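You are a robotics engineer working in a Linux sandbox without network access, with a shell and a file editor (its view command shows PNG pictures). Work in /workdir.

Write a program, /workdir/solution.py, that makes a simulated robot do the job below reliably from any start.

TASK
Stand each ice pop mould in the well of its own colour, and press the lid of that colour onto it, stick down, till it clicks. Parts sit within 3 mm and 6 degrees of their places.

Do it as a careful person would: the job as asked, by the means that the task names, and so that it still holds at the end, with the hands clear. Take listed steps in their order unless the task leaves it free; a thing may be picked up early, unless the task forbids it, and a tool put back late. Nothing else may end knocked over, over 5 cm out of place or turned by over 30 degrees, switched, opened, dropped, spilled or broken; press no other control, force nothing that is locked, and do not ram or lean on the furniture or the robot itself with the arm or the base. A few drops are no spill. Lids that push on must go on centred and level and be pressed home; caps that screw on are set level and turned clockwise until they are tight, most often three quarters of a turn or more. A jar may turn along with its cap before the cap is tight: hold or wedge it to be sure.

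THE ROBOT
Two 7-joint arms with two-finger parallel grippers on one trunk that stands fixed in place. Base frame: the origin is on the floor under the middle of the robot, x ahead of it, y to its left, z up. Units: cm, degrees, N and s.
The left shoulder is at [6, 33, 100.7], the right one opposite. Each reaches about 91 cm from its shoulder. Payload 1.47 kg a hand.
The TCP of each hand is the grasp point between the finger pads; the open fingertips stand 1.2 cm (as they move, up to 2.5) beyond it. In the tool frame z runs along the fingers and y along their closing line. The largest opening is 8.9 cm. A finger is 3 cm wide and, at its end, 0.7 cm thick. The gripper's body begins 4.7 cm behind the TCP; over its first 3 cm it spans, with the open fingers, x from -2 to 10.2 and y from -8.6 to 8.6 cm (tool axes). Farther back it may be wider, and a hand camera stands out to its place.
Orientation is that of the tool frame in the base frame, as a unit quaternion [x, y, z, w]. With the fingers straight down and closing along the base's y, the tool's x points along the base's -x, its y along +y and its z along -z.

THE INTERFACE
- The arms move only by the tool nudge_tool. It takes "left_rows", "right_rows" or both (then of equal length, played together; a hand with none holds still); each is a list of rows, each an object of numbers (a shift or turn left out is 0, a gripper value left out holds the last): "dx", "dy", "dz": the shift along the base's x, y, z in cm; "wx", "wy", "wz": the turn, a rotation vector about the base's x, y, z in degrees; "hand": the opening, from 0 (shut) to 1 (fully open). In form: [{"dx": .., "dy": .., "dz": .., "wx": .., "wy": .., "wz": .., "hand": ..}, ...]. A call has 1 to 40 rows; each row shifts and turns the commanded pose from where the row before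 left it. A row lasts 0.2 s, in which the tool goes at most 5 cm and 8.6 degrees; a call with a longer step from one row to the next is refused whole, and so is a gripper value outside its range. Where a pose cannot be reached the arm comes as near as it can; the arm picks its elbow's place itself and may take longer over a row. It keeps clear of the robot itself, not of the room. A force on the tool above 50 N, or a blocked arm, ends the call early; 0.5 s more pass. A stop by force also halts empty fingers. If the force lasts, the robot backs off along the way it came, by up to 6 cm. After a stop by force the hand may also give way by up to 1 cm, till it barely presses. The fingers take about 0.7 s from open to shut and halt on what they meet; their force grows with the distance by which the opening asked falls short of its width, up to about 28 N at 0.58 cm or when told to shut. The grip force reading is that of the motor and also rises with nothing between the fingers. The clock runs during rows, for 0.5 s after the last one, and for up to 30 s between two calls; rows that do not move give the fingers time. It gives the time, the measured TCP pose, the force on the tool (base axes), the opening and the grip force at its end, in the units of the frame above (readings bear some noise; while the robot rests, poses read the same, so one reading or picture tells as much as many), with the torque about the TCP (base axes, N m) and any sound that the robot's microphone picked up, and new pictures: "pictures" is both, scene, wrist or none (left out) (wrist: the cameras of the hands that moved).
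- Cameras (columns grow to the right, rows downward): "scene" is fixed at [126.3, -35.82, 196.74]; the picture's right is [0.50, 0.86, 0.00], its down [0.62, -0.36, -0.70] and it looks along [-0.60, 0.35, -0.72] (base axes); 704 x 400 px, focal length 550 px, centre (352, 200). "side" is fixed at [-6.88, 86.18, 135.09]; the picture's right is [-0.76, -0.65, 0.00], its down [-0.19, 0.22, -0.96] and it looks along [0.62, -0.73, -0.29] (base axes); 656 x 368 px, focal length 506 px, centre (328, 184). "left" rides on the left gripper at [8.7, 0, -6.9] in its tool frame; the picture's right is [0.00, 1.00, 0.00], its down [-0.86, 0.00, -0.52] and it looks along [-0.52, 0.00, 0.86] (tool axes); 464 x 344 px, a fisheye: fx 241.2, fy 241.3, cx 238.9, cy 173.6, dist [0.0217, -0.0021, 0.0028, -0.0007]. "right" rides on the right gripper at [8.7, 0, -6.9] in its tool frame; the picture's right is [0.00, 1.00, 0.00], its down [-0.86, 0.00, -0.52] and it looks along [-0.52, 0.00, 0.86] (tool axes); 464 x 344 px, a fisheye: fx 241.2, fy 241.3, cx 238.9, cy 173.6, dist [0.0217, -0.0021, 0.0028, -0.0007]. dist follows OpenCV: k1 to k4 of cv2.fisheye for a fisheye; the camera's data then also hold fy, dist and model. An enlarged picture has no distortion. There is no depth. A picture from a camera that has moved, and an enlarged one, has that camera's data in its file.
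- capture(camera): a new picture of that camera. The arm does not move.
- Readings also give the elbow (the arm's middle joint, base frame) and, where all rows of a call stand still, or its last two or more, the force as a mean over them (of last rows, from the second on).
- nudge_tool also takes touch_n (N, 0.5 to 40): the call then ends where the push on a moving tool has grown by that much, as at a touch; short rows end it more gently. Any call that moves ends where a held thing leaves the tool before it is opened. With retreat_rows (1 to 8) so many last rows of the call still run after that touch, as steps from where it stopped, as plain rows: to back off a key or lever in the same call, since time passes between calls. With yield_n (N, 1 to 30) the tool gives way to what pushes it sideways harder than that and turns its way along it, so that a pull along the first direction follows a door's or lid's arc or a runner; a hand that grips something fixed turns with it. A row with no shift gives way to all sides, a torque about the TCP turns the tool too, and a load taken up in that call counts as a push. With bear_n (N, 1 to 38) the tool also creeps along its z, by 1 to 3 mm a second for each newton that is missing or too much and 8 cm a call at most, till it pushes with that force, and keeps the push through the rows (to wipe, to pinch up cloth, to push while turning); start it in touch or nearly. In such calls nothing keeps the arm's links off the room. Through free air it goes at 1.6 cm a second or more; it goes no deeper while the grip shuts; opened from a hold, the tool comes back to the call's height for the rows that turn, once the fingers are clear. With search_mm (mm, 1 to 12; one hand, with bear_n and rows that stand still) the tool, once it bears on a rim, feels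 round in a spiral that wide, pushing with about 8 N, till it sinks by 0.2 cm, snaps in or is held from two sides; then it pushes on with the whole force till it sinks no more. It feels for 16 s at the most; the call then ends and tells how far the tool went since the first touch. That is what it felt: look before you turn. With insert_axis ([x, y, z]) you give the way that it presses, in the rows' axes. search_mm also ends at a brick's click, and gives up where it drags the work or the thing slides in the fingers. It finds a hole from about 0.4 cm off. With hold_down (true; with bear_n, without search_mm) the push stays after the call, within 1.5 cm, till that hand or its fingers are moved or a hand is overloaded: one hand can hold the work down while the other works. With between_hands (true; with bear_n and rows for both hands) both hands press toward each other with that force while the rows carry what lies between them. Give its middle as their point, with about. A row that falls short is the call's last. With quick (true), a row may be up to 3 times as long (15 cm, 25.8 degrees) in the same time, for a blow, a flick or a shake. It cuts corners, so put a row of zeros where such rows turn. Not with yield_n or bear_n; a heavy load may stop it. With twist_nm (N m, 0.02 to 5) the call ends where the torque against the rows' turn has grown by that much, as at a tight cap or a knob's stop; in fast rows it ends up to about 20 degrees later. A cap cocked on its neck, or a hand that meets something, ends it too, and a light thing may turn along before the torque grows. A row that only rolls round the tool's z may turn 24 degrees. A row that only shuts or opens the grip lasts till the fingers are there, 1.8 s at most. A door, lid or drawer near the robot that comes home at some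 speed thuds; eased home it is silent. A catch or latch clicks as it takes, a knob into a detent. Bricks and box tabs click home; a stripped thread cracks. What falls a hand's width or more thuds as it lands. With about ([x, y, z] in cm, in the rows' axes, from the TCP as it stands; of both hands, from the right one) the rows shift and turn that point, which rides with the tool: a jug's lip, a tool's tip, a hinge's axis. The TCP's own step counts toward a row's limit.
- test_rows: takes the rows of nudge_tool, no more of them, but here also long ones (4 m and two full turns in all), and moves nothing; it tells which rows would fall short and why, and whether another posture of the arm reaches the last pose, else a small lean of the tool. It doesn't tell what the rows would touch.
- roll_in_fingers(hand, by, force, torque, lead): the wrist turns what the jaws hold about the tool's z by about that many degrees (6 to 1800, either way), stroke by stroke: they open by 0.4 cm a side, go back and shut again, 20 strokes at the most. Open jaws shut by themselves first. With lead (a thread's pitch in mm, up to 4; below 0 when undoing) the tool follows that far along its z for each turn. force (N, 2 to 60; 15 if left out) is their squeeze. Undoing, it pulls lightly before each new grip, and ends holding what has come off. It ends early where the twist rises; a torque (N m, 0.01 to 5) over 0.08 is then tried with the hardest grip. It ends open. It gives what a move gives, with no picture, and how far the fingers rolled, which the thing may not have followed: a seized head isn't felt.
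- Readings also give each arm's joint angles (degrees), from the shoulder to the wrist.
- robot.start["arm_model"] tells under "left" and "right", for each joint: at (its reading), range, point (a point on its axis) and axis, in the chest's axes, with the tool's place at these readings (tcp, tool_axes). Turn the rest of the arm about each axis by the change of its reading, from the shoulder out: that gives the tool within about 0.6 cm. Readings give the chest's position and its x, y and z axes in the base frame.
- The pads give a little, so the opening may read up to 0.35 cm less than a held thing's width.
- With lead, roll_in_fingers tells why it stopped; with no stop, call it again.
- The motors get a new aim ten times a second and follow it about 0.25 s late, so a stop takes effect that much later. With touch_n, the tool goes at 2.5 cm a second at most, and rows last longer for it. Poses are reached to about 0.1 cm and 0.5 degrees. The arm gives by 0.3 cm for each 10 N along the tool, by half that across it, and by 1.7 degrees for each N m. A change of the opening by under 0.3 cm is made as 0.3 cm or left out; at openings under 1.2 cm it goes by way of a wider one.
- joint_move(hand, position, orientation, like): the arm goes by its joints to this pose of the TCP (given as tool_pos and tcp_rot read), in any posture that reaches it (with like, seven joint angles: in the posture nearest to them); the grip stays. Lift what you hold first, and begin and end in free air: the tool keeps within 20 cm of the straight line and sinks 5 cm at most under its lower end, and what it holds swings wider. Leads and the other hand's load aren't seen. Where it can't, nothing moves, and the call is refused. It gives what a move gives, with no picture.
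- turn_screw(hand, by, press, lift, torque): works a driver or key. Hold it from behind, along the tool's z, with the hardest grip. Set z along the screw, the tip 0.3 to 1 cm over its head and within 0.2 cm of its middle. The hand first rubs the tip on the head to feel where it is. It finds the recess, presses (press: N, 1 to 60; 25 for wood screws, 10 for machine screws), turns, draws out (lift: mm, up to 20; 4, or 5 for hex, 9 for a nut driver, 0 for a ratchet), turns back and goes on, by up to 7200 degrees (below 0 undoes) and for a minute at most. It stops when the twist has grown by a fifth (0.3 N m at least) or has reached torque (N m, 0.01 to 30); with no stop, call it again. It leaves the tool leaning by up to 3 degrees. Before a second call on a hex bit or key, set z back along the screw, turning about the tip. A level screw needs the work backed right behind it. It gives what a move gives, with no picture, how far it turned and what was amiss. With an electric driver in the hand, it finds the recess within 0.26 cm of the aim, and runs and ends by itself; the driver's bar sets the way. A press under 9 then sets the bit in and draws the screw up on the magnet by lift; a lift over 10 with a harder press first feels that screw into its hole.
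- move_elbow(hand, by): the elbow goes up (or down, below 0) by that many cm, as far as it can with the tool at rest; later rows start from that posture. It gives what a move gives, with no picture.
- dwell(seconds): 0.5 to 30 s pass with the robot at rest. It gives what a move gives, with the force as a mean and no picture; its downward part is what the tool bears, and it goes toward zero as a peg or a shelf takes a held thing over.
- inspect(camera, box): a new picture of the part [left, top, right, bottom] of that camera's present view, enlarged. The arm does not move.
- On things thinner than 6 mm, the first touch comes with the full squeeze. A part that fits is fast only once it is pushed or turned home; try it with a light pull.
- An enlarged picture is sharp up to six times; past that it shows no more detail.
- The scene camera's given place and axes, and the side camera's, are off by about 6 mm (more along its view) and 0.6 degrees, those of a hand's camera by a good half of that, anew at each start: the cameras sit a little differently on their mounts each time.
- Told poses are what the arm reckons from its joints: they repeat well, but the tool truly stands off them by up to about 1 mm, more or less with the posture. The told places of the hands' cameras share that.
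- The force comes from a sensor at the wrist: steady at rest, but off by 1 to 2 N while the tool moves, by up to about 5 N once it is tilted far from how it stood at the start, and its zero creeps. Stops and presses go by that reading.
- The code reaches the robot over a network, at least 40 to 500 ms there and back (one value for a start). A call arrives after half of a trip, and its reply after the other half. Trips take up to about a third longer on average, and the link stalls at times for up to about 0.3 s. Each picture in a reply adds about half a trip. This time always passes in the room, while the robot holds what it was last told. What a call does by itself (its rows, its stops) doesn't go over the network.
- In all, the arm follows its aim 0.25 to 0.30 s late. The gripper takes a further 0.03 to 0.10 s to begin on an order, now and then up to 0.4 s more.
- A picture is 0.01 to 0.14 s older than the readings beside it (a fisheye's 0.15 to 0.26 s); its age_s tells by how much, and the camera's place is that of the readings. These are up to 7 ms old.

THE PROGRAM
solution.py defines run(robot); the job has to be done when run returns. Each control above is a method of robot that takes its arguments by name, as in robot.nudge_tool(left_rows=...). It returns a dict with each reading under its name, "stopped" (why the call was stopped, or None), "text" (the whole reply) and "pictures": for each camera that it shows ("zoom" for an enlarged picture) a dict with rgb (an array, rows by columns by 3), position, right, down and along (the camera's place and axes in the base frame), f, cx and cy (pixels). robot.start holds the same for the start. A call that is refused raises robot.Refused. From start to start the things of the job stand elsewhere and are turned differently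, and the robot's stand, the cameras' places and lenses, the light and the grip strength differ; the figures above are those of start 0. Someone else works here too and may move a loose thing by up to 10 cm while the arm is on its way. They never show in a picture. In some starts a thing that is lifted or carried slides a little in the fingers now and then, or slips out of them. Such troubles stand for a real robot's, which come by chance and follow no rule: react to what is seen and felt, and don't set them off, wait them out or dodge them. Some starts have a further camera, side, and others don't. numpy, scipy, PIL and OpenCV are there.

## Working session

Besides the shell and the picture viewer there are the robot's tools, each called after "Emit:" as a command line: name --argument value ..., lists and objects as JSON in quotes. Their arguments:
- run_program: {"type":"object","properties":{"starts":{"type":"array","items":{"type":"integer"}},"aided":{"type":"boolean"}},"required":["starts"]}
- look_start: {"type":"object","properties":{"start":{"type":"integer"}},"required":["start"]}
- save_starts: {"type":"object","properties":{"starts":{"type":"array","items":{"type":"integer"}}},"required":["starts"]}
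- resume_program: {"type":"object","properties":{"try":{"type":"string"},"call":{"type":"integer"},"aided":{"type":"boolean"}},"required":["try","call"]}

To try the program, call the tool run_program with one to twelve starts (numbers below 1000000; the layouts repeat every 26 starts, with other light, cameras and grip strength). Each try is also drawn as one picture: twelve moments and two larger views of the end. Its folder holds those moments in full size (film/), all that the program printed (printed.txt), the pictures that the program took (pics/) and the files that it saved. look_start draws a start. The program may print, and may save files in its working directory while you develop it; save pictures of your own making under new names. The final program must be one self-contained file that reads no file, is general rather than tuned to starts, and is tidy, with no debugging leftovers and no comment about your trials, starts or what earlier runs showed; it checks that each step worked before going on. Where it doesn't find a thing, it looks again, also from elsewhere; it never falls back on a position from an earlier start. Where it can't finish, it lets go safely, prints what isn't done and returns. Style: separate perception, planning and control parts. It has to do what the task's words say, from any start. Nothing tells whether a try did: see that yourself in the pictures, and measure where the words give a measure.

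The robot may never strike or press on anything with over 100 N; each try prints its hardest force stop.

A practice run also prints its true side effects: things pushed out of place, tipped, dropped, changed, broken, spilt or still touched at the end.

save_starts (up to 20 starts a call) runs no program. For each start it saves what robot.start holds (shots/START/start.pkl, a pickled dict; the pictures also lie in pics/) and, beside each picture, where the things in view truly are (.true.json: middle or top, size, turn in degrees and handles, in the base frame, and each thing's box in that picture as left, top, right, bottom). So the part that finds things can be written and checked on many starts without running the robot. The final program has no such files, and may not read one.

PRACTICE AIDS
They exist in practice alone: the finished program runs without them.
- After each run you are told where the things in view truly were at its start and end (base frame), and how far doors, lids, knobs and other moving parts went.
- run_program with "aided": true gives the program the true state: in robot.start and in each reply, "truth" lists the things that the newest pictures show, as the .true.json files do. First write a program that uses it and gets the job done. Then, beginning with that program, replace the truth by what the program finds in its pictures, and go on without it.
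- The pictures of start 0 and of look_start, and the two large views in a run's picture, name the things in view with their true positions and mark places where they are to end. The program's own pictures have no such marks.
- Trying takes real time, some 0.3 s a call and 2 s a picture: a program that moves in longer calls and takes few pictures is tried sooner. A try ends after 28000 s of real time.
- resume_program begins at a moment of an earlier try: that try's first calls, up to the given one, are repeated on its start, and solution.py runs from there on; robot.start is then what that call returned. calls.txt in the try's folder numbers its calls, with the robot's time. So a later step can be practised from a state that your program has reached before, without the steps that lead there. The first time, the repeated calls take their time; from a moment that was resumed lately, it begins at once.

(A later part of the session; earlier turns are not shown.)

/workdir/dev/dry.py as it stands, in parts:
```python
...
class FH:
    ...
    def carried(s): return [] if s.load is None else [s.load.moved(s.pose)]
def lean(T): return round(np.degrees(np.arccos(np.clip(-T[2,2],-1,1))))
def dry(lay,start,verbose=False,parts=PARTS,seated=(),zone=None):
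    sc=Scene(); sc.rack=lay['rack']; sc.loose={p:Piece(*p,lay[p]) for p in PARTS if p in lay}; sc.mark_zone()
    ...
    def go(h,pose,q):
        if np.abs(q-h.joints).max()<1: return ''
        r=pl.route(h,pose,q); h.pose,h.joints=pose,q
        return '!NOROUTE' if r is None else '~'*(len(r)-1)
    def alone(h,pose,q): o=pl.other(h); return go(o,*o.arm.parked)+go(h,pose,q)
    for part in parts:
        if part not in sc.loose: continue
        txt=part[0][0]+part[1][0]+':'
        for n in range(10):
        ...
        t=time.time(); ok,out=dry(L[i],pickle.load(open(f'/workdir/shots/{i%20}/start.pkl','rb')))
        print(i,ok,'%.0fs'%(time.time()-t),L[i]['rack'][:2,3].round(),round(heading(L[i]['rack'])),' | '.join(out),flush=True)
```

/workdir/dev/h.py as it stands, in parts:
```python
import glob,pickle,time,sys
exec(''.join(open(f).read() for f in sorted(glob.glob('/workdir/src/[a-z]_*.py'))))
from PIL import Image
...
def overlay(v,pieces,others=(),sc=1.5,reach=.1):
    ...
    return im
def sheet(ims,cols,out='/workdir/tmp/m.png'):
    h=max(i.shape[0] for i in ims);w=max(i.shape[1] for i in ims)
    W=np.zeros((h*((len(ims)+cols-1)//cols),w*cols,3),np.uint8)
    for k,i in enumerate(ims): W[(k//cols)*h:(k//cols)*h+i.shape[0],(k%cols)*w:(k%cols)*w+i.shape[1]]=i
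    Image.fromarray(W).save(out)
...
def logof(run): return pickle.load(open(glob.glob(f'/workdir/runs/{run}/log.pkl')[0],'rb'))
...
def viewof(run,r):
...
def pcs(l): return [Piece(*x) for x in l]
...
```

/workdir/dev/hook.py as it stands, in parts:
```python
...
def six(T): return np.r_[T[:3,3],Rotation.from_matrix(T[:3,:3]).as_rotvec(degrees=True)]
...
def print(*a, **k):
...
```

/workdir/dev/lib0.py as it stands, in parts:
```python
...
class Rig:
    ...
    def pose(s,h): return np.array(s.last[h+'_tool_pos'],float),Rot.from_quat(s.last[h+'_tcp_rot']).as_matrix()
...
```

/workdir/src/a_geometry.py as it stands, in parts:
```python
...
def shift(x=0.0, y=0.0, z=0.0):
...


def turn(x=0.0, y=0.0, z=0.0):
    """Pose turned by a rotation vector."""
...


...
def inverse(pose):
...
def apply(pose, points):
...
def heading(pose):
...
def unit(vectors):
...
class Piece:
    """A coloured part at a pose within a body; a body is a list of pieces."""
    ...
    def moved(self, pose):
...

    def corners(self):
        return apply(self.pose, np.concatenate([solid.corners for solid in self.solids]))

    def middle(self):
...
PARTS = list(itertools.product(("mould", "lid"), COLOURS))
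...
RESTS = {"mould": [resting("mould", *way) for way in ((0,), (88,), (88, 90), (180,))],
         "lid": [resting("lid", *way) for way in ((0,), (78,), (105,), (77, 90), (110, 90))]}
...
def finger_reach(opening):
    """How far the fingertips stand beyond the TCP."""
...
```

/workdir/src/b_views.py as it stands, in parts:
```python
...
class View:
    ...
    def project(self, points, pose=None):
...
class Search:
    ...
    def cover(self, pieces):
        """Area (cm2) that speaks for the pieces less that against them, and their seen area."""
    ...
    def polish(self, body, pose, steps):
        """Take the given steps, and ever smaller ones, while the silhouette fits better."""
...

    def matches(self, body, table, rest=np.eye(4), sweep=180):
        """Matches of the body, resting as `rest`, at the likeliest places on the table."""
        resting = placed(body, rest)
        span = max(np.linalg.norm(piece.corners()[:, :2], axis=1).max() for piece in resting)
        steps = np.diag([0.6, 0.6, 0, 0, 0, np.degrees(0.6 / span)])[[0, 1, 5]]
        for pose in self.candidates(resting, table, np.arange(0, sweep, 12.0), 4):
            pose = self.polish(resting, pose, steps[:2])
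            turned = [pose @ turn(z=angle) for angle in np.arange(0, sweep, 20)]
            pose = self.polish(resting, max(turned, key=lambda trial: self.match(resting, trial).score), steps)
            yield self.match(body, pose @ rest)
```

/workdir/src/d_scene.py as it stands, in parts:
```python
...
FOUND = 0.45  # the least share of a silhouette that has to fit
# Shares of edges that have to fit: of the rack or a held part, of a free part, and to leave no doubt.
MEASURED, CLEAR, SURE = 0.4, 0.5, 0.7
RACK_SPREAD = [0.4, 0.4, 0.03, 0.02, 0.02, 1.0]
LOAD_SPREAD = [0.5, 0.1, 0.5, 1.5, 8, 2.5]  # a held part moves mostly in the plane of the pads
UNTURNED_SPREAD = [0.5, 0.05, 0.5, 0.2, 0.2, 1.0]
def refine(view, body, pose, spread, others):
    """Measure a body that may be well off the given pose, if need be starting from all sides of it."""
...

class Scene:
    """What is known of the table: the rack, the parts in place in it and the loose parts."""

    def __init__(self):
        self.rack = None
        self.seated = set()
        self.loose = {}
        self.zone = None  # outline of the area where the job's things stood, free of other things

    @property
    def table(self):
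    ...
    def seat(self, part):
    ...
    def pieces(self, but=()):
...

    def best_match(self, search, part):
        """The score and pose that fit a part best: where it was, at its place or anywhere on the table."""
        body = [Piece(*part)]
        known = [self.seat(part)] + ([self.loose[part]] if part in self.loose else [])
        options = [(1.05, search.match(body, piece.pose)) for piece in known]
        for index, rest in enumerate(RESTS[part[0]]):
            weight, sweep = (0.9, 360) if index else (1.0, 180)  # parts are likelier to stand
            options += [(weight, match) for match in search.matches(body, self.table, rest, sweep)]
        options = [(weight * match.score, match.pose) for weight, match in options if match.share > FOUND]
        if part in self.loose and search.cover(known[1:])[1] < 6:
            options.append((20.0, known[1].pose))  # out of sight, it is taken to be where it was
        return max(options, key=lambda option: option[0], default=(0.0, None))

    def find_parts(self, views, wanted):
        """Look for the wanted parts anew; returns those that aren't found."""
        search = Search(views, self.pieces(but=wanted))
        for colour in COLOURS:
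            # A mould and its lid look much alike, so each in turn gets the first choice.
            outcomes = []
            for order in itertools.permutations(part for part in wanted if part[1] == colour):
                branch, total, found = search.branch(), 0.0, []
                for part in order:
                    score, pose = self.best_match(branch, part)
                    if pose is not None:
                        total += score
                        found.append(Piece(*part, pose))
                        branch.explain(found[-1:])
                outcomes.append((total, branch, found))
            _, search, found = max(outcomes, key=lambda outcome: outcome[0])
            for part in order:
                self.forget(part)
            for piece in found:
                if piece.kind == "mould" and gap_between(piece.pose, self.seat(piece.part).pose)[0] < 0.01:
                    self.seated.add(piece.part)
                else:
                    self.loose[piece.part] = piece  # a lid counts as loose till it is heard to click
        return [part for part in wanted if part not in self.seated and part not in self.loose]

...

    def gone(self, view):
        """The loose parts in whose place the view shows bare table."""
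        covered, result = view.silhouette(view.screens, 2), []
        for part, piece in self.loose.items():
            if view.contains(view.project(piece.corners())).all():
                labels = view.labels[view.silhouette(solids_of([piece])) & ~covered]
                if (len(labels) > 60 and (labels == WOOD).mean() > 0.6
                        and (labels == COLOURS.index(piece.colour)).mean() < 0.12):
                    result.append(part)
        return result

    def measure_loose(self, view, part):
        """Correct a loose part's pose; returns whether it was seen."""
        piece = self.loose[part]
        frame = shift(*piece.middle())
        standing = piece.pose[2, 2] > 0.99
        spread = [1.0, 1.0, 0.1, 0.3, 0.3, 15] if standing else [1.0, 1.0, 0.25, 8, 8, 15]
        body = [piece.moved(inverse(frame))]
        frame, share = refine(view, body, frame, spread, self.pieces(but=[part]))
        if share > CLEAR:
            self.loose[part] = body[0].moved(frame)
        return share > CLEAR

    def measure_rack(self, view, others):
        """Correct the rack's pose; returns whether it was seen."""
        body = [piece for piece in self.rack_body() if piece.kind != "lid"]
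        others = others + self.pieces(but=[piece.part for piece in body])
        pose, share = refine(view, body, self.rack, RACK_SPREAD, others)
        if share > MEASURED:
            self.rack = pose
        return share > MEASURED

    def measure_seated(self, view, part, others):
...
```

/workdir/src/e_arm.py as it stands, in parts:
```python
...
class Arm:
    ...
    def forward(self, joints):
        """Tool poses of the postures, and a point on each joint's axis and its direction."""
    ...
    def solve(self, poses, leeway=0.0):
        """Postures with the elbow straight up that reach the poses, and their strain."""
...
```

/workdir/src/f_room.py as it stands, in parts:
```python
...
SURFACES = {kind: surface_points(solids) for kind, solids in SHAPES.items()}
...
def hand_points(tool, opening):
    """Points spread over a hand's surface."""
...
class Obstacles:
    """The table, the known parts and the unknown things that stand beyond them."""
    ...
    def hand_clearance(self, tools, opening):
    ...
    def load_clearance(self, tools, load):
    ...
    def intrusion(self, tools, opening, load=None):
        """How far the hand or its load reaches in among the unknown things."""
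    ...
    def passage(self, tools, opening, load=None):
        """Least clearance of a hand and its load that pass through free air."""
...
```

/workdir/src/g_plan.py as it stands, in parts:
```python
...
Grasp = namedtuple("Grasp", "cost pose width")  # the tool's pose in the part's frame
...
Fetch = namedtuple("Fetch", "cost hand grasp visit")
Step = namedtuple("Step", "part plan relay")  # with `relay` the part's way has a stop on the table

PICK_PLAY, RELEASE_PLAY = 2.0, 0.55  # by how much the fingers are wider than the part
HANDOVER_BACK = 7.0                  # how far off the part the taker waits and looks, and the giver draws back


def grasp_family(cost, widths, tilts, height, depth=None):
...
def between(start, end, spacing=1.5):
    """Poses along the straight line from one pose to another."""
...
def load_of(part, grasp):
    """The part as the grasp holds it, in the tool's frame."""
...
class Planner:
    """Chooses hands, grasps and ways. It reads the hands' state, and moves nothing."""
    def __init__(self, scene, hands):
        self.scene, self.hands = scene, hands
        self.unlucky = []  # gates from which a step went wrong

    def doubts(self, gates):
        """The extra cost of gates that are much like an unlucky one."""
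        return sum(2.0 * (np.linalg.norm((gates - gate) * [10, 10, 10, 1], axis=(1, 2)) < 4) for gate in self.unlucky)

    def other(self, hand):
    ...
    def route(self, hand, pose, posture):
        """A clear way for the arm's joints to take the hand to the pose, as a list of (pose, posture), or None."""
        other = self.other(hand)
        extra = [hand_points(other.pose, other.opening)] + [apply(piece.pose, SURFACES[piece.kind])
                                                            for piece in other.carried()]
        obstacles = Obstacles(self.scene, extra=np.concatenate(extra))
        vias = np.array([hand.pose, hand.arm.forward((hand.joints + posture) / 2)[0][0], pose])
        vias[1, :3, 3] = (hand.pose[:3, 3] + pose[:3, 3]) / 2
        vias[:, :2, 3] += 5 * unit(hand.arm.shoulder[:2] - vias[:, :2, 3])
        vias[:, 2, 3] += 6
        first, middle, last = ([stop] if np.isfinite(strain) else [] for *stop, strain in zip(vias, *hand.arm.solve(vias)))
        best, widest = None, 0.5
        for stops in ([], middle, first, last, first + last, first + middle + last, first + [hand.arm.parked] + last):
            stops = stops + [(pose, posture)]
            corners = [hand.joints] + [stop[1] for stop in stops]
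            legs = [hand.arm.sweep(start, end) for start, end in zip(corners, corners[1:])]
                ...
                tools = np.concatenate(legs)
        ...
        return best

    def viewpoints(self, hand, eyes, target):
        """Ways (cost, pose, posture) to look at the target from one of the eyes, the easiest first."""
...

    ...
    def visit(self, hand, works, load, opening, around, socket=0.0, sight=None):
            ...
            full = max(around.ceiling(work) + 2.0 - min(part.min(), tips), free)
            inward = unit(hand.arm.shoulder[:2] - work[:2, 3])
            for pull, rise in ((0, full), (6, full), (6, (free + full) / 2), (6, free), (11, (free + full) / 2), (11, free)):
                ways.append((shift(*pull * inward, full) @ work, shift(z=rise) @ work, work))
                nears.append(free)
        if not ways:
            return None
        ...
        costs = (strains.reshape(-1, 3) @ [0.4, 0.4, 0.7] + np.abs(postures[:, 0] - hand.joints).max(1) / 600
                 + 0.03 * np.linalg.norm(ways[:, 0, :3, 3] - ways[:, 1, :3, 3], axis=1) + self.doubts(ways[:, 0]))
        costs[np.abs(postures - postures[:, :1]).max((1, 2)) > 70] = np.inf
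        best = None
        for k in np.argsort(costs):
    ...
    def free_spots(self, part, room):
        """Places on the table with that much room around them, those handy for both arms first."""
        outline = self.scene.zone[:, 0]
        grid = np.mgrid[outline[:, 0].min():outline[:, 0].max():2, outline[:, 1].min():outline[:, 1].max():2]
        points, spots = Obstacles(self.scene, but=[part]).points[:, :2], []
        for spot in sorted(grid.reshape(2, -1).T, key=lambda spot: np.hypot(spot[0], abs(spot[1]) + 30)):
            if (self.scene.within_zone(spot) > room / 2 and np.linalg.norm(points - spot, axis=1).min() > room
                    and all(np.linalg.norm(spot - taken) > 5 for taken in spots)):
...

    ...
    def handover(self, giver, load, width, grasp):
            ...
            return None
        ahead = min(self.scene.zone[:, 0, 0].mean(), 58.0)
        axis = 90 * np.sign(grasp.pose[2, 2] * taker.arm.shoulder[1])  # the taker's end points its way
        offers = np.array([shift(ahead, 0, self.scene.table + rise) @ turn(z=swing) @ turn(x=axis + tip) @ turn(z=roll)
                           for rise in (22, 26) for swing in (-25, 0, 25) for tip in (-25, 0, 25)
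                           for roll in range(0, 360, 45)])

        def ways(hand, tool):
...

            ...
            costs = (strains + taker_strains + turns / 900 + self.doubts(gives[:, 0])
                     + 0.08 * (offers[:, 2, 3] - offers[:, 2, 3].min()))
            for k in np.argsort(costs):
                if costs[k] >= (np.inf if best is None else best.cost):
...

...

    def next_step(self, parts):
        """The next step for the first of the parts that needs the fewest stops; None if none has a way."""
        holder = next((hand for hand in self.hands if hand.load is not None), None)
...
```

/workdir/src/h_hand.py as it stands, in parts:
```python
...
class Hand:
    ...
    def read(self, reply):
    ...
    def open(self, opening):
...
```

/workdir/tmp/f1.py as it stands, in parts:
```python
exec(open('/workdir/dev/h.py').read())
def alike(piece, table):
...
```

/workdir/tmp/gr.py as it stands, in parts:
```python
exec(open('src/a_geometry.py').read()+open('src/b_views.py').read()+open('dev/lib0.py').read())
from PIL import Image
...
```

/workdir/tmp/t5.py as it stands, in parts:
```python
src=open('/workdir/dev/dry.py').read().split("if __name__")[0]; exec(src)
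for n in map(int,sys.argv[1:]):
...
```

```bash
cd /workdir; python - <<'E'
import re
p='src/d_scene.py'; s=open(p).read()
s=s.replace('''# Shares of edges that have to fit: of the rack or a held part, of a free part, and to leave no doubt.
MEASURED, CLEAR, SURE = 0.4, 0.5, 0.7
RACK_SPREAD = [0.4, 0.4, 0.03, 0.02, 0.02, 1.0]
''','''# Shares of edges that have to fit: of the rack, of a held part, of a free part, and to leave no doubt.
FAINT, MEASURED, CLEAR, SURE = 0.3, 0.4, 0.5, 0.7
# How far a pose may be off, along and about its three axes.
RACK_SPREAD = [0.4, 0.4, 0.03, 0.02, 0.02, 1.0]
RESTING_SPREAD = [1.0, 1.0, 0.1, 0.4, 0.4, 15]
LEANING_SPREAD = [1.0, 1.0, 0.7, 10, 10, 15]
''')
s=s.replace('''class Scene:
''','''def measure_piece(view, piece, spread, others):
    """The share of the piece's edges that fit, and the piece where they do."""
    frame = shift(*piece.middle())
    centred = piece.moved(inverse(frame))
    frame, share = refine(view, [centred], frame, spread, others)
    return share, centred.moved(frame)


def lookalikes(piece, table):
    """The ways of resting on the table that look much like the piece from afar."""
    x, y, z = piece.pose[:3, 2]
    upright = abs(z) > 0.9
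    base = shift(*piece.middle()[:2], table) @ turn(z=heading(piece.pose) if upright else np.degrees(np.arctan2(x, -y)))
    return [Piece(*piece.part, base @ turn(z=flip) @ rest) for rest in RESTS[piece.kind]
            for flip in ((0,) if upright else (0, 180)) if (abs(rest[2, 2]) > 0.9) == upright]


class Scene:
''')
s=s.replace('''        self.zone = None  # outline of the area where the job's things stood, free of other things
''','''        self.refuted = []  # pieces that a close look did not bear out
        self.zone = None   # outline of the area where the job's things stood, free of other things
''')
a=s.index('    def best_match'); b=s.index('    def find_parts')
s=s[:a]+'''    def credit(self, piece):
        """Less than 1 for a piece that is much like a refuted one."""
        return 0.6 ** sum(other.part == piece.part and np.linalg.norm(other.middle() - piece.middle()) < 2
                          and abs(other.pose[:3, 2] @ piece.pose[:3, 2]) > 0.9 for other in self.refuted)

    def best_match(self, search, part):
        """The score and pose that fit a part best: where it was, at its place or anywhere on the table."""
        body = [Piece(*part)]
        known = [self.seat(part)] + ([self.loose[part]] if part in self.loose else [])
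        options = [(1.1, search.match(body, piece.pose)) for piece in known]
        for index, rest in enumerate(RESTS[part[0]]):
            weight, sweep = (0.9, 360) if index else (1.0, 180)  # parts are likelier to stand
            options += [(weight, match) for match in search.matches(body, self.table, rest, sweep)]
        for _, match in sorted(options, key=lambda option: -option[1].score)[:2]:
            options.append((0.75, search.lean(Piece(*part, match.pose))))
        options = [(weight * self.credit(Piece(*part, match.pose)) * match.score, match.pose)
                   for weight, match in options if match.share > FOUND]
        if part in self.loose and search.cover(known[1:])[1] < 6:
            options.append((20.0, known[1].pose))  # out of sight, it is taken to be where it was
        return max(options, key=lambda option: option[0], default=(0.0, None))

'''+s[b:]
a=s.index('    def measure_loose'); b=s.index('    def measure_rack')
s=s[:a]+'''    def measure_loose(self, view, part):
        """Correct a loose part's pose; returns whether it was seen."""
        piece, others = self.loose.pop(part), self.pieces()
        reverse = piece.moved(shift(*piece.middle()) @ piece.pose @ turn(x=180) @ inverse(shift(*piece.middle()) @ piece.pose))
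        return False

'''+s[b:]
s=s.replace('''        if share > MEASURED:
            self.rack = pose
        return share > MEASURED
''','''        if share > FAINT:
            self.rack = pose
        return share > FAINT
''')
a=s.index('    def measure_loose'); b=s.index('    def measure_rack')
s=s[:a]+'''    def measure_loose(self, view, part):
        """Correct a loose part's pose, or forget the part if it isn't seen; returns whether it was."""
        piece = self.loose.pop(part)

        def best_fit(guesses, spread):
            return max((measure_piece(view, guess, spread, self.pieces()) for guess in guesses), key=lambda fit: fit[0])

        share, found = best_fit([piece], RESTING_SPREAD)
        if share < SURE:
            share, found = best_fit([found] + lookalikes(piece, self.table), RESTING_SPREAD)
        if share < CLEAR:
            share, found = best_fit([piece, piece.reversed()], LEANING_SPREAD)
            share -= 0.1  # with more freedom, more fits by chance
        if share < CLEAR:
            self.refuted.append(piece)
        else:
            self.loose[part] = found
        return part in self.loose

'''+s[b:]
open(p,'w').write(s)

p='src/a_geometry.py'; s=open(p).read()
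s=s.replace('''    def corners(self):
        return apply(self.pose''','''    def reversed(self):
        """The piece turned end for end."""
        length = max(solid.upper[0, 2] for solid in self.solids)
        return Piece(self.kind, self.colour, self.pose @ shift(z=length) @ turn(x=180))

    def corners(self):
        return apply(self.pose''')
open(p,'w').write(s)

p='src/b_views.py'; s=open(p).read()
s=s.replace('''    def matches(self, body, table''','''    def lean(self, piece):
        """The best match near the piece's pose, free of the table."""
        frame = shift(*piece.middle())
        centred = piece.moved(inverse(frame))
        return self.match([Piece(*piece.part)], self.polish([centred], frame, np.diag([0.8] * 3 + [12] * 3)) @ centred.pose)

    def matches(self, body, table''')
open(p,'w').write(s)
E
cat > tmp/s5.py <<'E'
# replay all surveys of runs with the present code; print the parts that are not standing, and compare with the log
exec(open('/workdir/dev/h.py').read())
def d(p): return '%s%s(%.0f,%.0f,%.0f)%+.2f'%(p.kind[0],p.colour[0],*p.middle(),p.pose[2,2])
ims=[]
for run in sys.argv[2:]:
    R=[x for x in logof(run) if x['what']=='parts']; prev={}
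    for k,r in enumerate(R[:int(sys.argv[1])]):
        V=[viewof(run,v) for v in r['views']]
        sc=Scene(); sc.rack=r['rack']; sc.seated=set(r['seated']); t=time.time()
        sc.loose={p:q for p,q in prev.items() if p not in sc.seated}
        miss=sc.find_parts(V,[p for p in r['wanted'] if p not in sc.seated]); prev=dict(sc.loose)
        old={p.part:p for p in pcs(r['loose'])}; txt=''
        for part in PARTS:
            a,b=old.get(part),sc.loose.get(part)
            if (a is None)!=(b is None) or a and (np.linalg.norm(a.middle()-b.middle())>1 or abs(a.pose[:3,2]@b.pose[:3,2])<.98):
                txt+=' %s=>%s'%(a and d(a),b and d(b))
                if b:
                    v=min(V,key=lambda v:np.linalg.norm(v.project(b.middle())-v.centre)); c=v.project(b.middle()).round().astype(int)
                    im=overlay(v,[b],sc=3); im=cv2.getRectSubPix(im,(300,300),(float(3*c[0]),float(3*c[1]))); cv2.putText(im,'%s %d'%(run[-2:],k),(5,20),0,.7,(0,0,0),2); ims.append(im)
        print(run,k,len(V),'%.0fs'%(time.time()-t),'miss',miss,txt,flush=True)
if ims: sheet(ims[:36],6,os.environ.get('O','/workdir/tmp/m.png'))
E
export OMP_NUM_THREADS=1; (O=tmp/m1.png timeout 560 python tmp/s5.py 5 019_start34 019_start32 019_start26 019_start28 > tmp/o1.txt 2>&1 &  O=tmp/m2.png timeout 560 python tmp/s5.py 3 020_start41 020_start18 020_start45 020_start16 020_start17 020_start19 020_start38 020_start39 020_start40 020_start42 > tmp/o2.txt 2>&1; wait); cat tmp/o1.txt tmp/o2.txt
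```

```text
019_start34 0 5 14s miss [] 
019_start34 1 5 13s miss []  None=>my(61,26,94)+0.91
019_start34 2 11 26s miss []  my(60,-18,94)+1.00=>my(61,26,94)+0.91 ly(61,27,95)+1.00=>ly(60,-18,95)+1.00
019_start34 3 5 13s miss []  None=>my(61,26,94)+0.91
019_start34 4 11 24s miss []  my(60,-18,94)+1.00=>my(61,26,94)+0.91 ly(61,27,95)+1.00=>ly(60,-18,95)+1.00
019_start32 0 5 14s miss [] 
019_start32 1 5 15s miss [] 
019_start32 2 5 13s miss [] 
019_start32 3 5 13s miss [] 
019_start32 4 11 25s miss [] 
019_start26 0 5 15s miss [] 
019_start26 1 5 15s miss []  mg(59,13,91)+0.03=>mg(59,12,93)+0.57
019_start26 2 5 14s miss [('mould', 'yellow')]  mg(59,13,91)+0.03=>mg(59,12,93)+0.57
019_start26 3 11 26s miss [('mould', 'yellow')]  mg(59,13,91)+0.03=>mg(59,12,93)+0.57
019_start26 4 11 26s miss [('mould', 'yellow')]  mg(59,13,91)+0.03=>mg(59,12,93)+0.57
019_start28 0 5 15s miss [] 
019_start28 1 5 15s miss [] 
019_start28 2 5 13s miss []  None=>mg(65,38,91)+0.03 None=>lr(65,-10,93)+0.97
019_start28 3 9 21s miss []  None=>mg(65,38,91)+0.03
019_start28 4 9 21s miss []  None=>mg(65,38,91)+0.03
020_start41 0 5 14s miss [] 
020_start41 1 5 4s miss [] 
020_start18 0 5 16s miss [] 
020_start18 1 5 13s miss [] 
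020_start18 2 5 10s miss []  None=>mb(52,28,91)+0.03 None=>lr(63,-10,95)+1.00
020_start45 0 5 13s miss [] 
020_start45 1 5 10s miss [] 
020_start45 2 5 4s miss [] 
020_start16 0 5 13s miss [] 
020_start17 0 5 14s miss [] 
020_start19 0 5 14s miss [] 
020_start38 0 5 15s miss [] 
020_start38 1 5 5s miss []  None=>mr(55,32,94)+1.00
020_start38 2 5 5s miss []  None=>mr(55,32,94)+1.00
020_start39 0 5 15s miss [] 
020_start40 0 5 15s miss [] 
020_start42 0 5 15s miss [] 
```

View /workdir/tmp/m1.png

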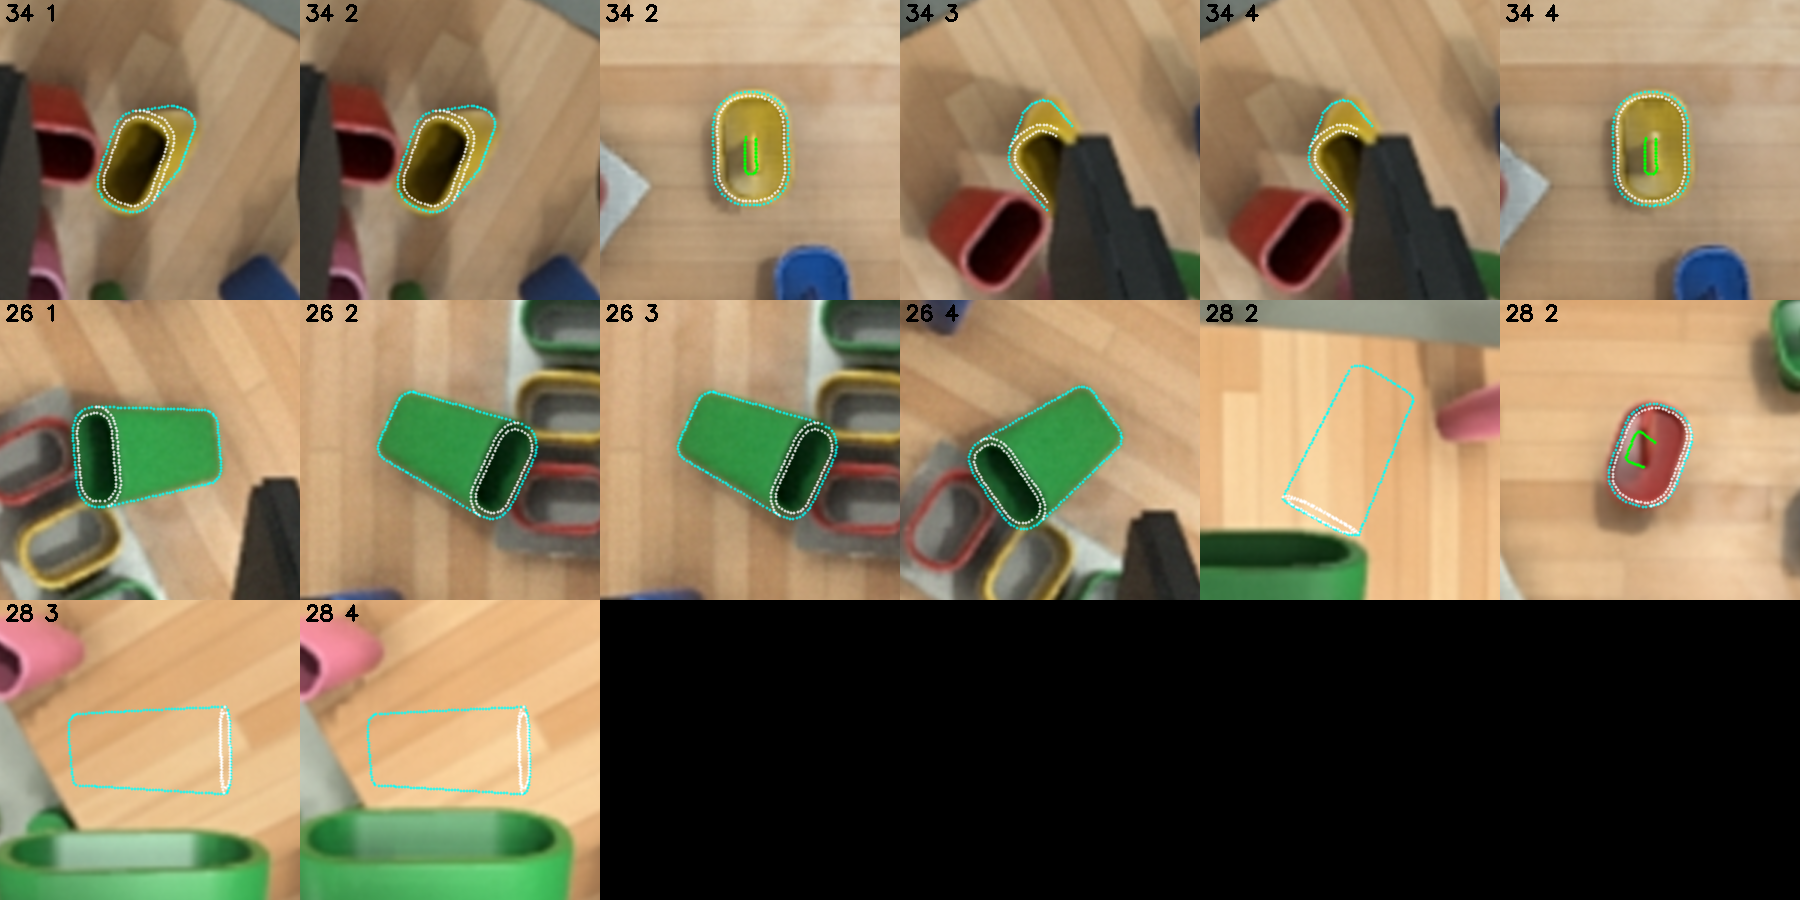

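```bash
cd /workdir; python - <<'E'
p='src/d_scene.py'; s=open(p).read()
s=s.replace('''    def gone(self, view):
''','''    def to_safety(self, points):
        """The shifts (x, y) that bring the points well away from the table's edges, which may be close to the zone."""
        low, high = self.zone[:, 0].min(0) + 8, self.zone[:, 0].max(0) - 8
        return np.clip(points[..., :2], low, [np.inf, high[1]]) - points[..., :2]

    def exposure(self, tools, load):
        """For each tool pose, how far the load is from where it would stay on the table if it fell."""
        return np.linalg.norm(self.to_safety(np.asarray(tools) @ np.r_[load.middle(), 1]), axis=-1)

    def gone(self, view):
''')
open(p,'w').write(s)

p='src/g_plan.py'; s=open(p).read()
s=s.replace('''Step = namedtuple(''','''Drag = namedtuple("Drag", "hand grasp visit way")
Step = namedtuple(''')
s=s.replace('''        self.unlucky = []  # gates from which a step went wrong

    def doubts(self, gates):
        """The extra cost of gates that are much like an unlucky one."""
        return sum(2.0 * (np.linalg.norm((gates - gate) * [10, 10, 10, 1], axis=(1, 2)) < 4) for gate in self.unlucky)
''','''        self.unlucky = []  # tool poses of steps that went wrong

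    def doubts(self, tools):
        """The extra cost of tool poses that are much like unlucky ones; the third time they are given up."""
        count = sum(np.linalg.norm((tools - pose) * [10, 10, 10, 1], axis=(1, 2)) < 4 for pose in self.unlucky)
        return np.where(count < 3, 2.0 * count, np.inf)
''')
a=s.index("        vias = np.array([hand.pose, hand.arm.forward"); b=s.index("    def viewpoints")
s=s[:a]+'''        best, least = None, np.inf
        for stops in self.detours(hand, pose, posture):
            corners = [hand.joints] + [stop[1] for stop in stops]
            legs = [hand.arm.sweep(start, end) for start, end in zip(corners, corners[1:])]
            if any(leg[:, 2, 3].min() < min(leg[0, 2, 3], leg[-1, 2, 3]) - 4.5 for leg in legs):
                continue
            tools = np.concatenate(legs)
            clearance = obstacles.passage(tools, hand.opening, hand.load) - obstacles.intrusion(tools, hand.opening, hand.load)
            exposure = np.zeros(1) if hand.load is None else self.scene.exposure(tools, hand.load)
            cost = 10 * max(1.4 - clearance, 0) + max(exposure.max() - exposure[[0, -1]].max() - 2, 0)
            if clearance > 0.5 and cost < least:
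                best, least = stops, cost
            if least == 0:
                break
        return best

    @staticmethod
    def detours(hand, pose, posture):
        """Lists of stops that end at the pose: the direct way, then by stops higher up, then by stops nearer as well."""
        yield [(pose, posture)]
        for pull in (0, 5):
            vias = np.array([hand.pose, hand.arm.forward((hand.joints + posture) / 2)[0][0], pose])
            vias[1, :3, 3] = (hand.pose[:3, 3] + pose[:3, 3]) / 2
            vias[:, :2, 3] += pull * unit(hand.arm.shoulder[:2] - vias[:, :2, 3])
            vias[:, 2, 3] += 6
            first, middle, last = ([stop] if strain < np.inf else [] for *stop, strain in zip(vias, *hand.arm.solve(vias)))
            for stops in filter(None, (middle, first, last, first + last, first + middle + last)):
                yield stops + [(pose, posture)]
        yield first + [hand.arm.parked] + last + [(pose, posture)]

'''+s[b:]
s=s.replace('''            inward = unit(hand.arm.shoulder[:2] - work[:2, 3])
            for pull, rise in ((0, full), (6, full), (6, (free + full) / 2), (6, free), (11, (free + full) / 2), (11, free)):
                ways.append((shift(*pull * inward, full) @ work, shift(z=rise) @ work, work))
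                nears.append(free)
''','''            inward, safe = unit(hand.arm.shoulder[:2] - work[:2, 3]), self.scene.to_safety(load.moved(work).middle())
            pulls = [6 * inward, 11 * inward] + [safe] * int(np.linalg.norm(safe) > 2)
            for pull, rise in [((0, 0), full), *itertools.product(pulls, (free, (free + full) / 2, full))]:
                ways.append((shift(*pull, full) @ work, shift(z=rise) @ work, work))
                nears.append(free)
''')
s=s.replace('''                 + 0.03 * np.linalg.norm(ways[:, 0, :3, 3] - ways[:, 1, :3, 3], axis=1) + self.doubts(ways[:, 0]))
''','''                 + 0.03 * np.linalg.norm(ways[:, 0, :3, 3] - ways[:, 1, :3, 3], axis=1)
                 + self.scene.exposure(ways[:, 0], load) * EXPOSURE_COST + self.doubts(ways[:, 0]) + self.doubts(ways[:, 2]))
''')
s=s.replace('''HANDOVER_BACK = 7.0                  # how far off the part the taker waits and looks, and the giver draws back
''','''HANDOVER_BACK = 7.0                  # how far off the part the taker waits and looks, and the giver draws back
EXPOSURE_COST = 0.2                  # for each cm that a load is carried too near the table's edge
''')
s=s.replace('''        """Places on the table with that much room around them, those handy for both arms first."""
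''','''        """Places on the table with that much room around them, those safe and handy for both arms first."""
''')
s=s.replace('''        for spot in sorted(grid.reshape(2, -1).T, key=lambda spot: np.hypot(spot[0], abs(spot[1]) + 30)):
''','''        grid = grid.reshape(2, -1).T
        costs = np.hypot(grid[:, 0], np.abs(grid[:, 1]) + 30) + 1.5 * np.linalg.norm(self.scene.to_safety(grid), axis=1)
        for spot in grid[np.argsort(costs)]:
''')
s=s.replace('''        ahead = min(self.scene.zone[:, 0, 0].mean(), 58.0)
''','''        front = self.scene.zone[:, 0, 0].min()
''')
s=s.replace('''                           for rise in (22, 26) for swing in (-25, 0, 25) for tip in (-25, 0, 25)
                           for roll in range(0, 360, 45)])
''','''                           for ahead, rise in ((front + 10, 22), (front + 10, 26), (front + 3, 23))
                           for swing in (-25, 0, 25) for tip in (-25, 0, 25) for roll in range(0, 360, 45)])
''')
s=s.replace('''                     + 0.08 * (offers[:, 2, 3] - offers[:, 2, 3].min()))
''','''                     + 0.08 * (offers[:, 2, 3] - offers[:, 2, 3].min()) + self.scene.exposure(gives[:, 0], load) * EXPOSURE_COST)
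''')
s=s.replace('''    def next_step(self, parts):
''','''    def drag(self, piece):
        """A way to draw the piece with shut fingertips on its back to where it has more room, or None."""
        around, surface = Obstacles(self.scene, but=[piece.part]), apply(piece.pose, SURFACES[piece.kind])
        x, y, _ = apply(piece.pose, piece.solids[0].centre)
        back = shift(x, y, surface[np.linalg.norm(surface[:, :2] - [x, y], axis=1) < 1.5, 2].max())
        touches = []
        for hand, spin, lean in itertools.product(self.hands, range(0, 360, 30), (0, 20, -20)):
            work = back @ turn(z=spin) @ turn(y=180 + lean) @ shift(-1.5 * np.sign(lean), 0, -finger_reach(0.0))
            grasp = Grasp(abs(lean) / 40, inverse(piece.pose) @ work, 0.0)
            visit = self.visit(hand, [work], load_of(piece.part, grasp), 0.0, around, sight=piece)
            touches += [Fetch(grasp.cost + visit.cost, hand, grasp, visit)] if visit else []
        touches.sort(key=lambda touch: touch.cost)
        for room in (10.0, 8.0, 6.5):
            ways = [spot - piece.middle()[:2] for spot in self.free_spots(piece.part, room)]
            for way, (_, hand, grasp, visit) in itertools.product(sorted(ways, key=np.linalg.norm), touches[:8]):
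                tools, load = between(visit.work, shift(*way) @ visit.work), load_of(piece.part, grasp)
                if (3 < np.linalg.norm(way) < 25 and around.hand_clearance(tools, 0.0) > 0.15
                        and around.load_clearance(tools, load) > min(around.load_clearance(tools[:1], load), 0) - 0.3
                        and np.isfinite(hand.arm.solve([tools[-1], shift(z=8) @ tools[-1]])[1]).all()):
                    return Drag(hand, grasp, visit, way)
        return None

    def next_step(self, parts):
''')
open(p,'w').write(s)
E
python - <<'E'
p='/workdir/dev/dry.py'; s=open(p).read()
s=s.replace('''        r=pl.route(h,pose,q); h.pose,h.joints=pose,q
''','''        r=pl.route(h,pose,q)
        if r and h.load is not None:
            c=[h.joints]+[x[1] for x in r]; T=np.concatenate([h.arm.sweep(a,b) for a,b in zip(c,c[1:])])
            EX.append(((T@np.r_[h.load.middle(),1])[:,0]-sc.zone[:,0,0].min()))
        h.pose,h.joints=pose,q
''').replace("def lean(T)","EX=[]\ndef lean(T)").replace("        print(i,ok,","        e=np.concatenate(EX); print(i,ok,'over front: <0 %.2f <4 %.2f mean %.1f'%((e<0).mean(),(e<4).mean(),e.mean()),EX.clear() or '',")
open(p,'w').write(s)
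E
export OMP_NUM_THREADS=1; mkdir -p tmp/old; sed 's#/workdir/src/#/workdir/bak/src06/#' dev/h.py > tmp/old/h.py; sed 's#/workdir/dev/h.py#/workdir/tmp/old/h.py#' dev/dry.py > tmp/old/dry.py
(timeout 570 python dev/dry.py tmp/layouts.pkl 19 12 2 9 0 8 17 > tmp/o1.txt 2>&1 & timeout 570 python tmp/old/dry.py tmp/layouts.pkl 19 12 2 9 0 8 17 > tmp/o2.txt 2>&1; wait); cat tmp/o1.txt; echo; cat tmp/o2.txt
```

```text
19 True over front: <0 0.03 <4 0.15 mean 8.0  33s [68. -8.] 81 mp: Re40 40(0.1) | mb: Le40 40(0.6) | mg: Le40~ 40(0.5) | my: Le28 28(0.5) | mr: Le28 28(0.4) | lp: Rs15 RELAY15(1.7) Ls15~>e~ 40(0.4) | lb: Rs15>e~ 40(0.6) | lg: Rs15>e~ 28(1.2) | ly: Rs15~>e~ 28(0.9) | lr: Rs28~>e 28(1.5)
12 False over front: <0 0.05 <4 0.19 mean 7.7  43s [63. -9.] -89 mp: Rs28 28(0.3) | mb: Le28 28(0.6) | mg: Re15 15(0.0) | my: Le40 40(0.3) | mr: Rs55 55(1.8) | lp: Rs0~!NOROUTE>s~ 28(0.5) | lb: Rs0~~!NOROUTE>s~ 28(1.2) | lg: Rs15>e~ 28(1.2) | ly: Rs0~>e~ 40(0.8) | lr: Ls50~~~>e~ 28(0.4)
2 True over front: <0 0.00 <4 0.00 mean 10.2  32s [64.  4.] 122 mp: Ls28 28(0.1) | mb: Ls15 15(1.0) | mg: Ls15 15(0.7) | my: Ls15 15(0.7) | mr: Le15 15(0.2) | lp: Rs0~>s 28(0.4) | lb: Rs15~>s 15(0.8) | lg: Rs15~>s~ 15(0.7) | ly: Rs0~>s~ 15(0.9) | lr: Rs15~>e~ 15(0.4)
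9 True over front: <0 0.00 <4 0.07 mean 9.3  40s [68. -2.] -17 mp: Ls28 28(0.2) | mb: Ls28 28(0.7) | mg: Ls28 28(0.7) | my: Ls28 28(0.7) | mr: Ls28 28(0.7) | lp: Rs0>s~ 28(0.5) | lb: Rs0~>s 28(0.8) | lg: Rs15>s 28(0.7) | ly: Rs0~>s 28(0.7) | lr: Rs0~>s 15(1.0)
0 True over front: <0 0.00 <4 0.09 mean 8.1  52s [52.  6.] -6 mp: Ls15 15(0.2) | mb: Ls15 15(0.8) | mg: Le15 15(0.3) | my: Le0 0(0.3) | mr: Le0 0(0.1) | lp: Rs0~>e~ 15(0.4) | lb: Rs0~>e~ 15(0.4) | lg: Rs15~>e~ 0(0.5) | ly: Rs0~>e~ 0(0.4) | lr: Rs15~>e~ 0(0.3)
8 True over front: <0 0.01 <4 0.04 mean 8.8  32s [63. -2.] 141 mp: Ls15 15(0.4) | mb: Le28~ 28(1.2) | mg: Ls15 15(0.7) | my: Ls15 15(0.8) | mr: Ls15 15(0.9) | lp: Rs0~>s~ 15(0.6) | lb: Rs0~>s~ 15(0.7) | lg: Rs0~>s~ 15(1.0) | ly: Rs0~~>s~ 15(1.4) | lr: Rs15~>s 15(2.0)
17 True over front: <0 0.19 <4 0.36 mean 5.6  43s [57. -9.] -178 mp: Ls15 15(0.2) | mb: Ls15 15(1.0) | mg: Re15 15(0.4) | my: Ls40 40(0.8) | mr: Rs15 15(0.8) | lp: Rs0~>s~ 15(0.4) | lb: Rs0~>s~ 15(1.5) | lg: Rs0>s~ 28(1.4) | ly: Rs0~>s~ 28(1.8) | lr: Rs15~>s~~~ 40(2.8)

19 True over front: <0 0.46 <4 0.69 mean 1.8  34s [68. -8.] 81 mp: Re40 40(0.1) | mb: Re28 28(0.2) | mg: Le40 40(0.5) | my: Le15 15(0.6) | mr: Le15 15(0.2) | lp: Rs15 RELAY15(0.4) Ls0>e~ 40(0.3) | lb: Rs0>e~ 40(0.6) | lg: Rs15>e~ 28(0.8) | ly: Rs15>e~ 28(0.5) | lr: Rs15>e 15(0.5)
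12 True over front: <0 0.27 <4 0.49 mean 4.2  44s [63. -9.] -89 mp: Ls15 15(0.2) | mb: Le28 28(0.2) | mg: Rs15 15(0.7) | my: Le40 40(0.3) | mr: Rs55 55(1.8) | lp: Rs0~>s 15(0.4) | lb: Rs0~>s~ 28(0.9) | lg: Rs15~>e~ 28(0.7) | ly: Ls28~>e~ 15(0.6) | lr: Ls50~~~>e~ 28(0.4)
2 True over front: <0 0.00 <4 0.16 mean 8.8  34s [64.  4.] 122 mp: Ls28 28(0.1) | mb: Ls15 15(1.0) | mg: Ls15 15(0.7) | my: Ls15 15(0.7) | mr: Ls15 15(0.7) | lp: Rs0>s 28(0.4) | lb: Rs0~>s 15(0.8) | lg: Rs15~>s 15(0.6) | ly: Rs0>s 15(0.6) | lr: Rs15~>s 15(0.6)
9 True over front: <0 0.00 <4 0.30 mean 7.7  34s [68. -2.] -17 mp: Ls28 28(0.2) | mb: Ls28 28(0.7) | mg: Ls28 28(0.7) | my: Ls28 28(0.7) | mr: Ls28 28(0.7) | lp: Rs0~>s~ 28(0.5) | lb: Rs0>s~ 28(0.8) | lg: Rs15>s 28(0.7) | ly: Rs0>s~ 28(0.7) | lr: Rs0>s~ 15(1.0)
0 True over front: <0 0.24 <4 0.44 mean 3.8  49s [52.  6.] -6 mp: Ls0 0(0.1) | mb: Ls0 0(0.6) | mg: Le15 15(0.2) | my: Ls0 0(0.8) | mr: Ls0 0(0.6) | lp: Rs0~>s 0(0.4) | lb: Rs0~>s 0(0.6) | lg: Rs15~>s 0(0.5) | ly: Rs0~>s 0(0.6) | lr: Rs15~>s~ 0(0.6)
8 True over front: <0 0.10 <4 0.42 mean 5.1  34s [63. -2.] 141 mp: Ls15 15(0.4) | mb: Le28~ 28(1.2) | mg: Ls15 15(0.7) | my: Ls15 15(0.8) | mr: Ls15 15(0.7) | lp: Rs0~>s 15(0.6) | lb: Rs0>s~ 15(0.7) | lg: Rs15~>s~ 15(0.7) | ly: Rs0~>s 15(0.6) | lr: Rs15~>s 15(0.6)
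17 True over front: <0 0.36 <4 0.63 mean 2.4  42s [57. -9.] -178 mp: Ls15 15(0.0) | mb: Ls15 15(0.7) | mg: Re15 15(0.2) | my: Le28 28(0.1) | mr: Rs15 15(0.7) | lp: Rs0~>s 0(0.5) | lb: Rs0~>s 15(0.7) | lg: Rs15~>s~ 28(0.6) | ly: Rs0~>s 28(1.0) | lr: Rs15~>s~ 40(1.1)
```

```bash
cd /workdir; cat > tmp/r1.py <<'E'
src=open('/workdir/dev/dry.py').read().split("if __name__")[0]; exec(src)
L=pickle.load(open('/workdir/tmp/layouts.pkl','rb'))
old=Planner.route
def route(s,hand,pose,posture):
    r=old(s,hand,pose,posture)
    if r is None:
        other=s.other(hand); print(hand.side,hand.joints.round(),posture.round(),six(hand.pose),six(pose),'other',six(other.pose))
        for name,ex in (('table',np.zeros((0,3))),('hand',hand_points(other.pose,other.opening)),('load',apply(other.carried()[0].pose,SURFACES['lid']))):
            ob=Obstacles(s.scene,extra=ex)
            for stops in s.detours(hand,pose,posture):
                c=[hand.joints]+[x[1] for x in stops]; legs=[hand.arm.sweep(a,b) for a,b in zip(c,c[1:])]; T=np.concatenate(legs)
                print(name,len(stops),'dip %.1f'%max(min(l[0,2,3],l[-1,2,3])-l[:,2,3].min() for l in legs),'clear %.1f intr %.1f'%(ob.passage(T,hand.opening,hand.load),ob.intrusion(T,hand.opening,hand.load)))
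        sys.exit()
    return r
Planner.route=route
print(dry(L[12],pickle.load(open('/workdir/shots/12/start.pkl','rb'))))
E
OMP_NUM_THREADS=1 python tmp/r1.py
```

```text
left [-22. -12.   0.  88.   0. 100.   0.] [  2.  54.   0.  64.  99. 115.  18.] [  42.77   47.89  122.16 -175.83  -34.21   -6.13] [ 64.54   6.08 109.68  72.57  13.34 -53.7 ] other [ 62.21  -8.63 112.   -84.92  35.18  35.18]
table 1 dip 0.0 clear 3.0 intr 2.7
table 2 dip 1.7 clear 3.0 intr 2.7
table 2 dip 0.0 clear 3.0 intr 2.7
table 2 dip 0.1 clear 3.0 intr 2.7
table 3 dip 0.0 clear 3.0 intr 2.7
table 4 dip 0.1 clear 3.0 intr 2.7
table 2 dip 2.4 clear 3.0 intr 2.7
table 2 dip 0.0 clear 3.0 intr 2.7
table 2 dip 1.2 clear 3.0 intr 2.7
table 3 dip 0.0 clear 3.0 intr 2.7
table 4 dip 0.1 clear 3.0 intr 2.7
table 4 dip 1.2 clear 3.0 intr 2.7
hand 1 dip 0.0 clear 3.0 intr 2.7
hand 2 dip 1.7 clear 3.0 intr 2.7
hand 2 dip 0.0 clear 3.0 intr 2.7
hand 2 dip 0.1 clear 3.0 intr 2.7
hand 3 dip 0.0 clear 3.0 intr 2.7
hand 4 dip 0.1 clear 3.0 intr 2.7
hand 2 dip 2.4 clear 3.0 intr 2.7
hand 2 dip 0.0 clear 3.0 intr 2.7
hand 2 dip 1.2 clear 3.0 intr 2.7
hand 3 dip 0.0 clear 3.0 intr 2.7
hand 4 dip 0.1 clear 3.0 intr 2.7
hand 4 dip 1.2 clear 3.0 intr 2.7
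load 1 dip 0.0 clear 3.0 intr 2.7
load 2 dip 1.7 clear 3.0 intr 2.7
load 2 dip 0.0 clear 3.0 intr 2.7
load 2 dip 0.1 clear 2.5 intr 2.7
load 3 dip 0.0 clear 2.5 intr 2.7
load 4 dip 0.1 clear 2.5 intr 2.7
load 2 dip 2.4 clear 3.0 intr 2.7
load 2 dip 0.0 clear 3.0 intr 2.7
load 2 dip 1.2 clear 3.0 intr 2.7
load 3 dip 0.0 clear 3.0 intr 2.7
load 4 dip 0.1 clear 3.0 intr 2.7
load 4 dip 1.2 clear 3.0 intr 2.7
```

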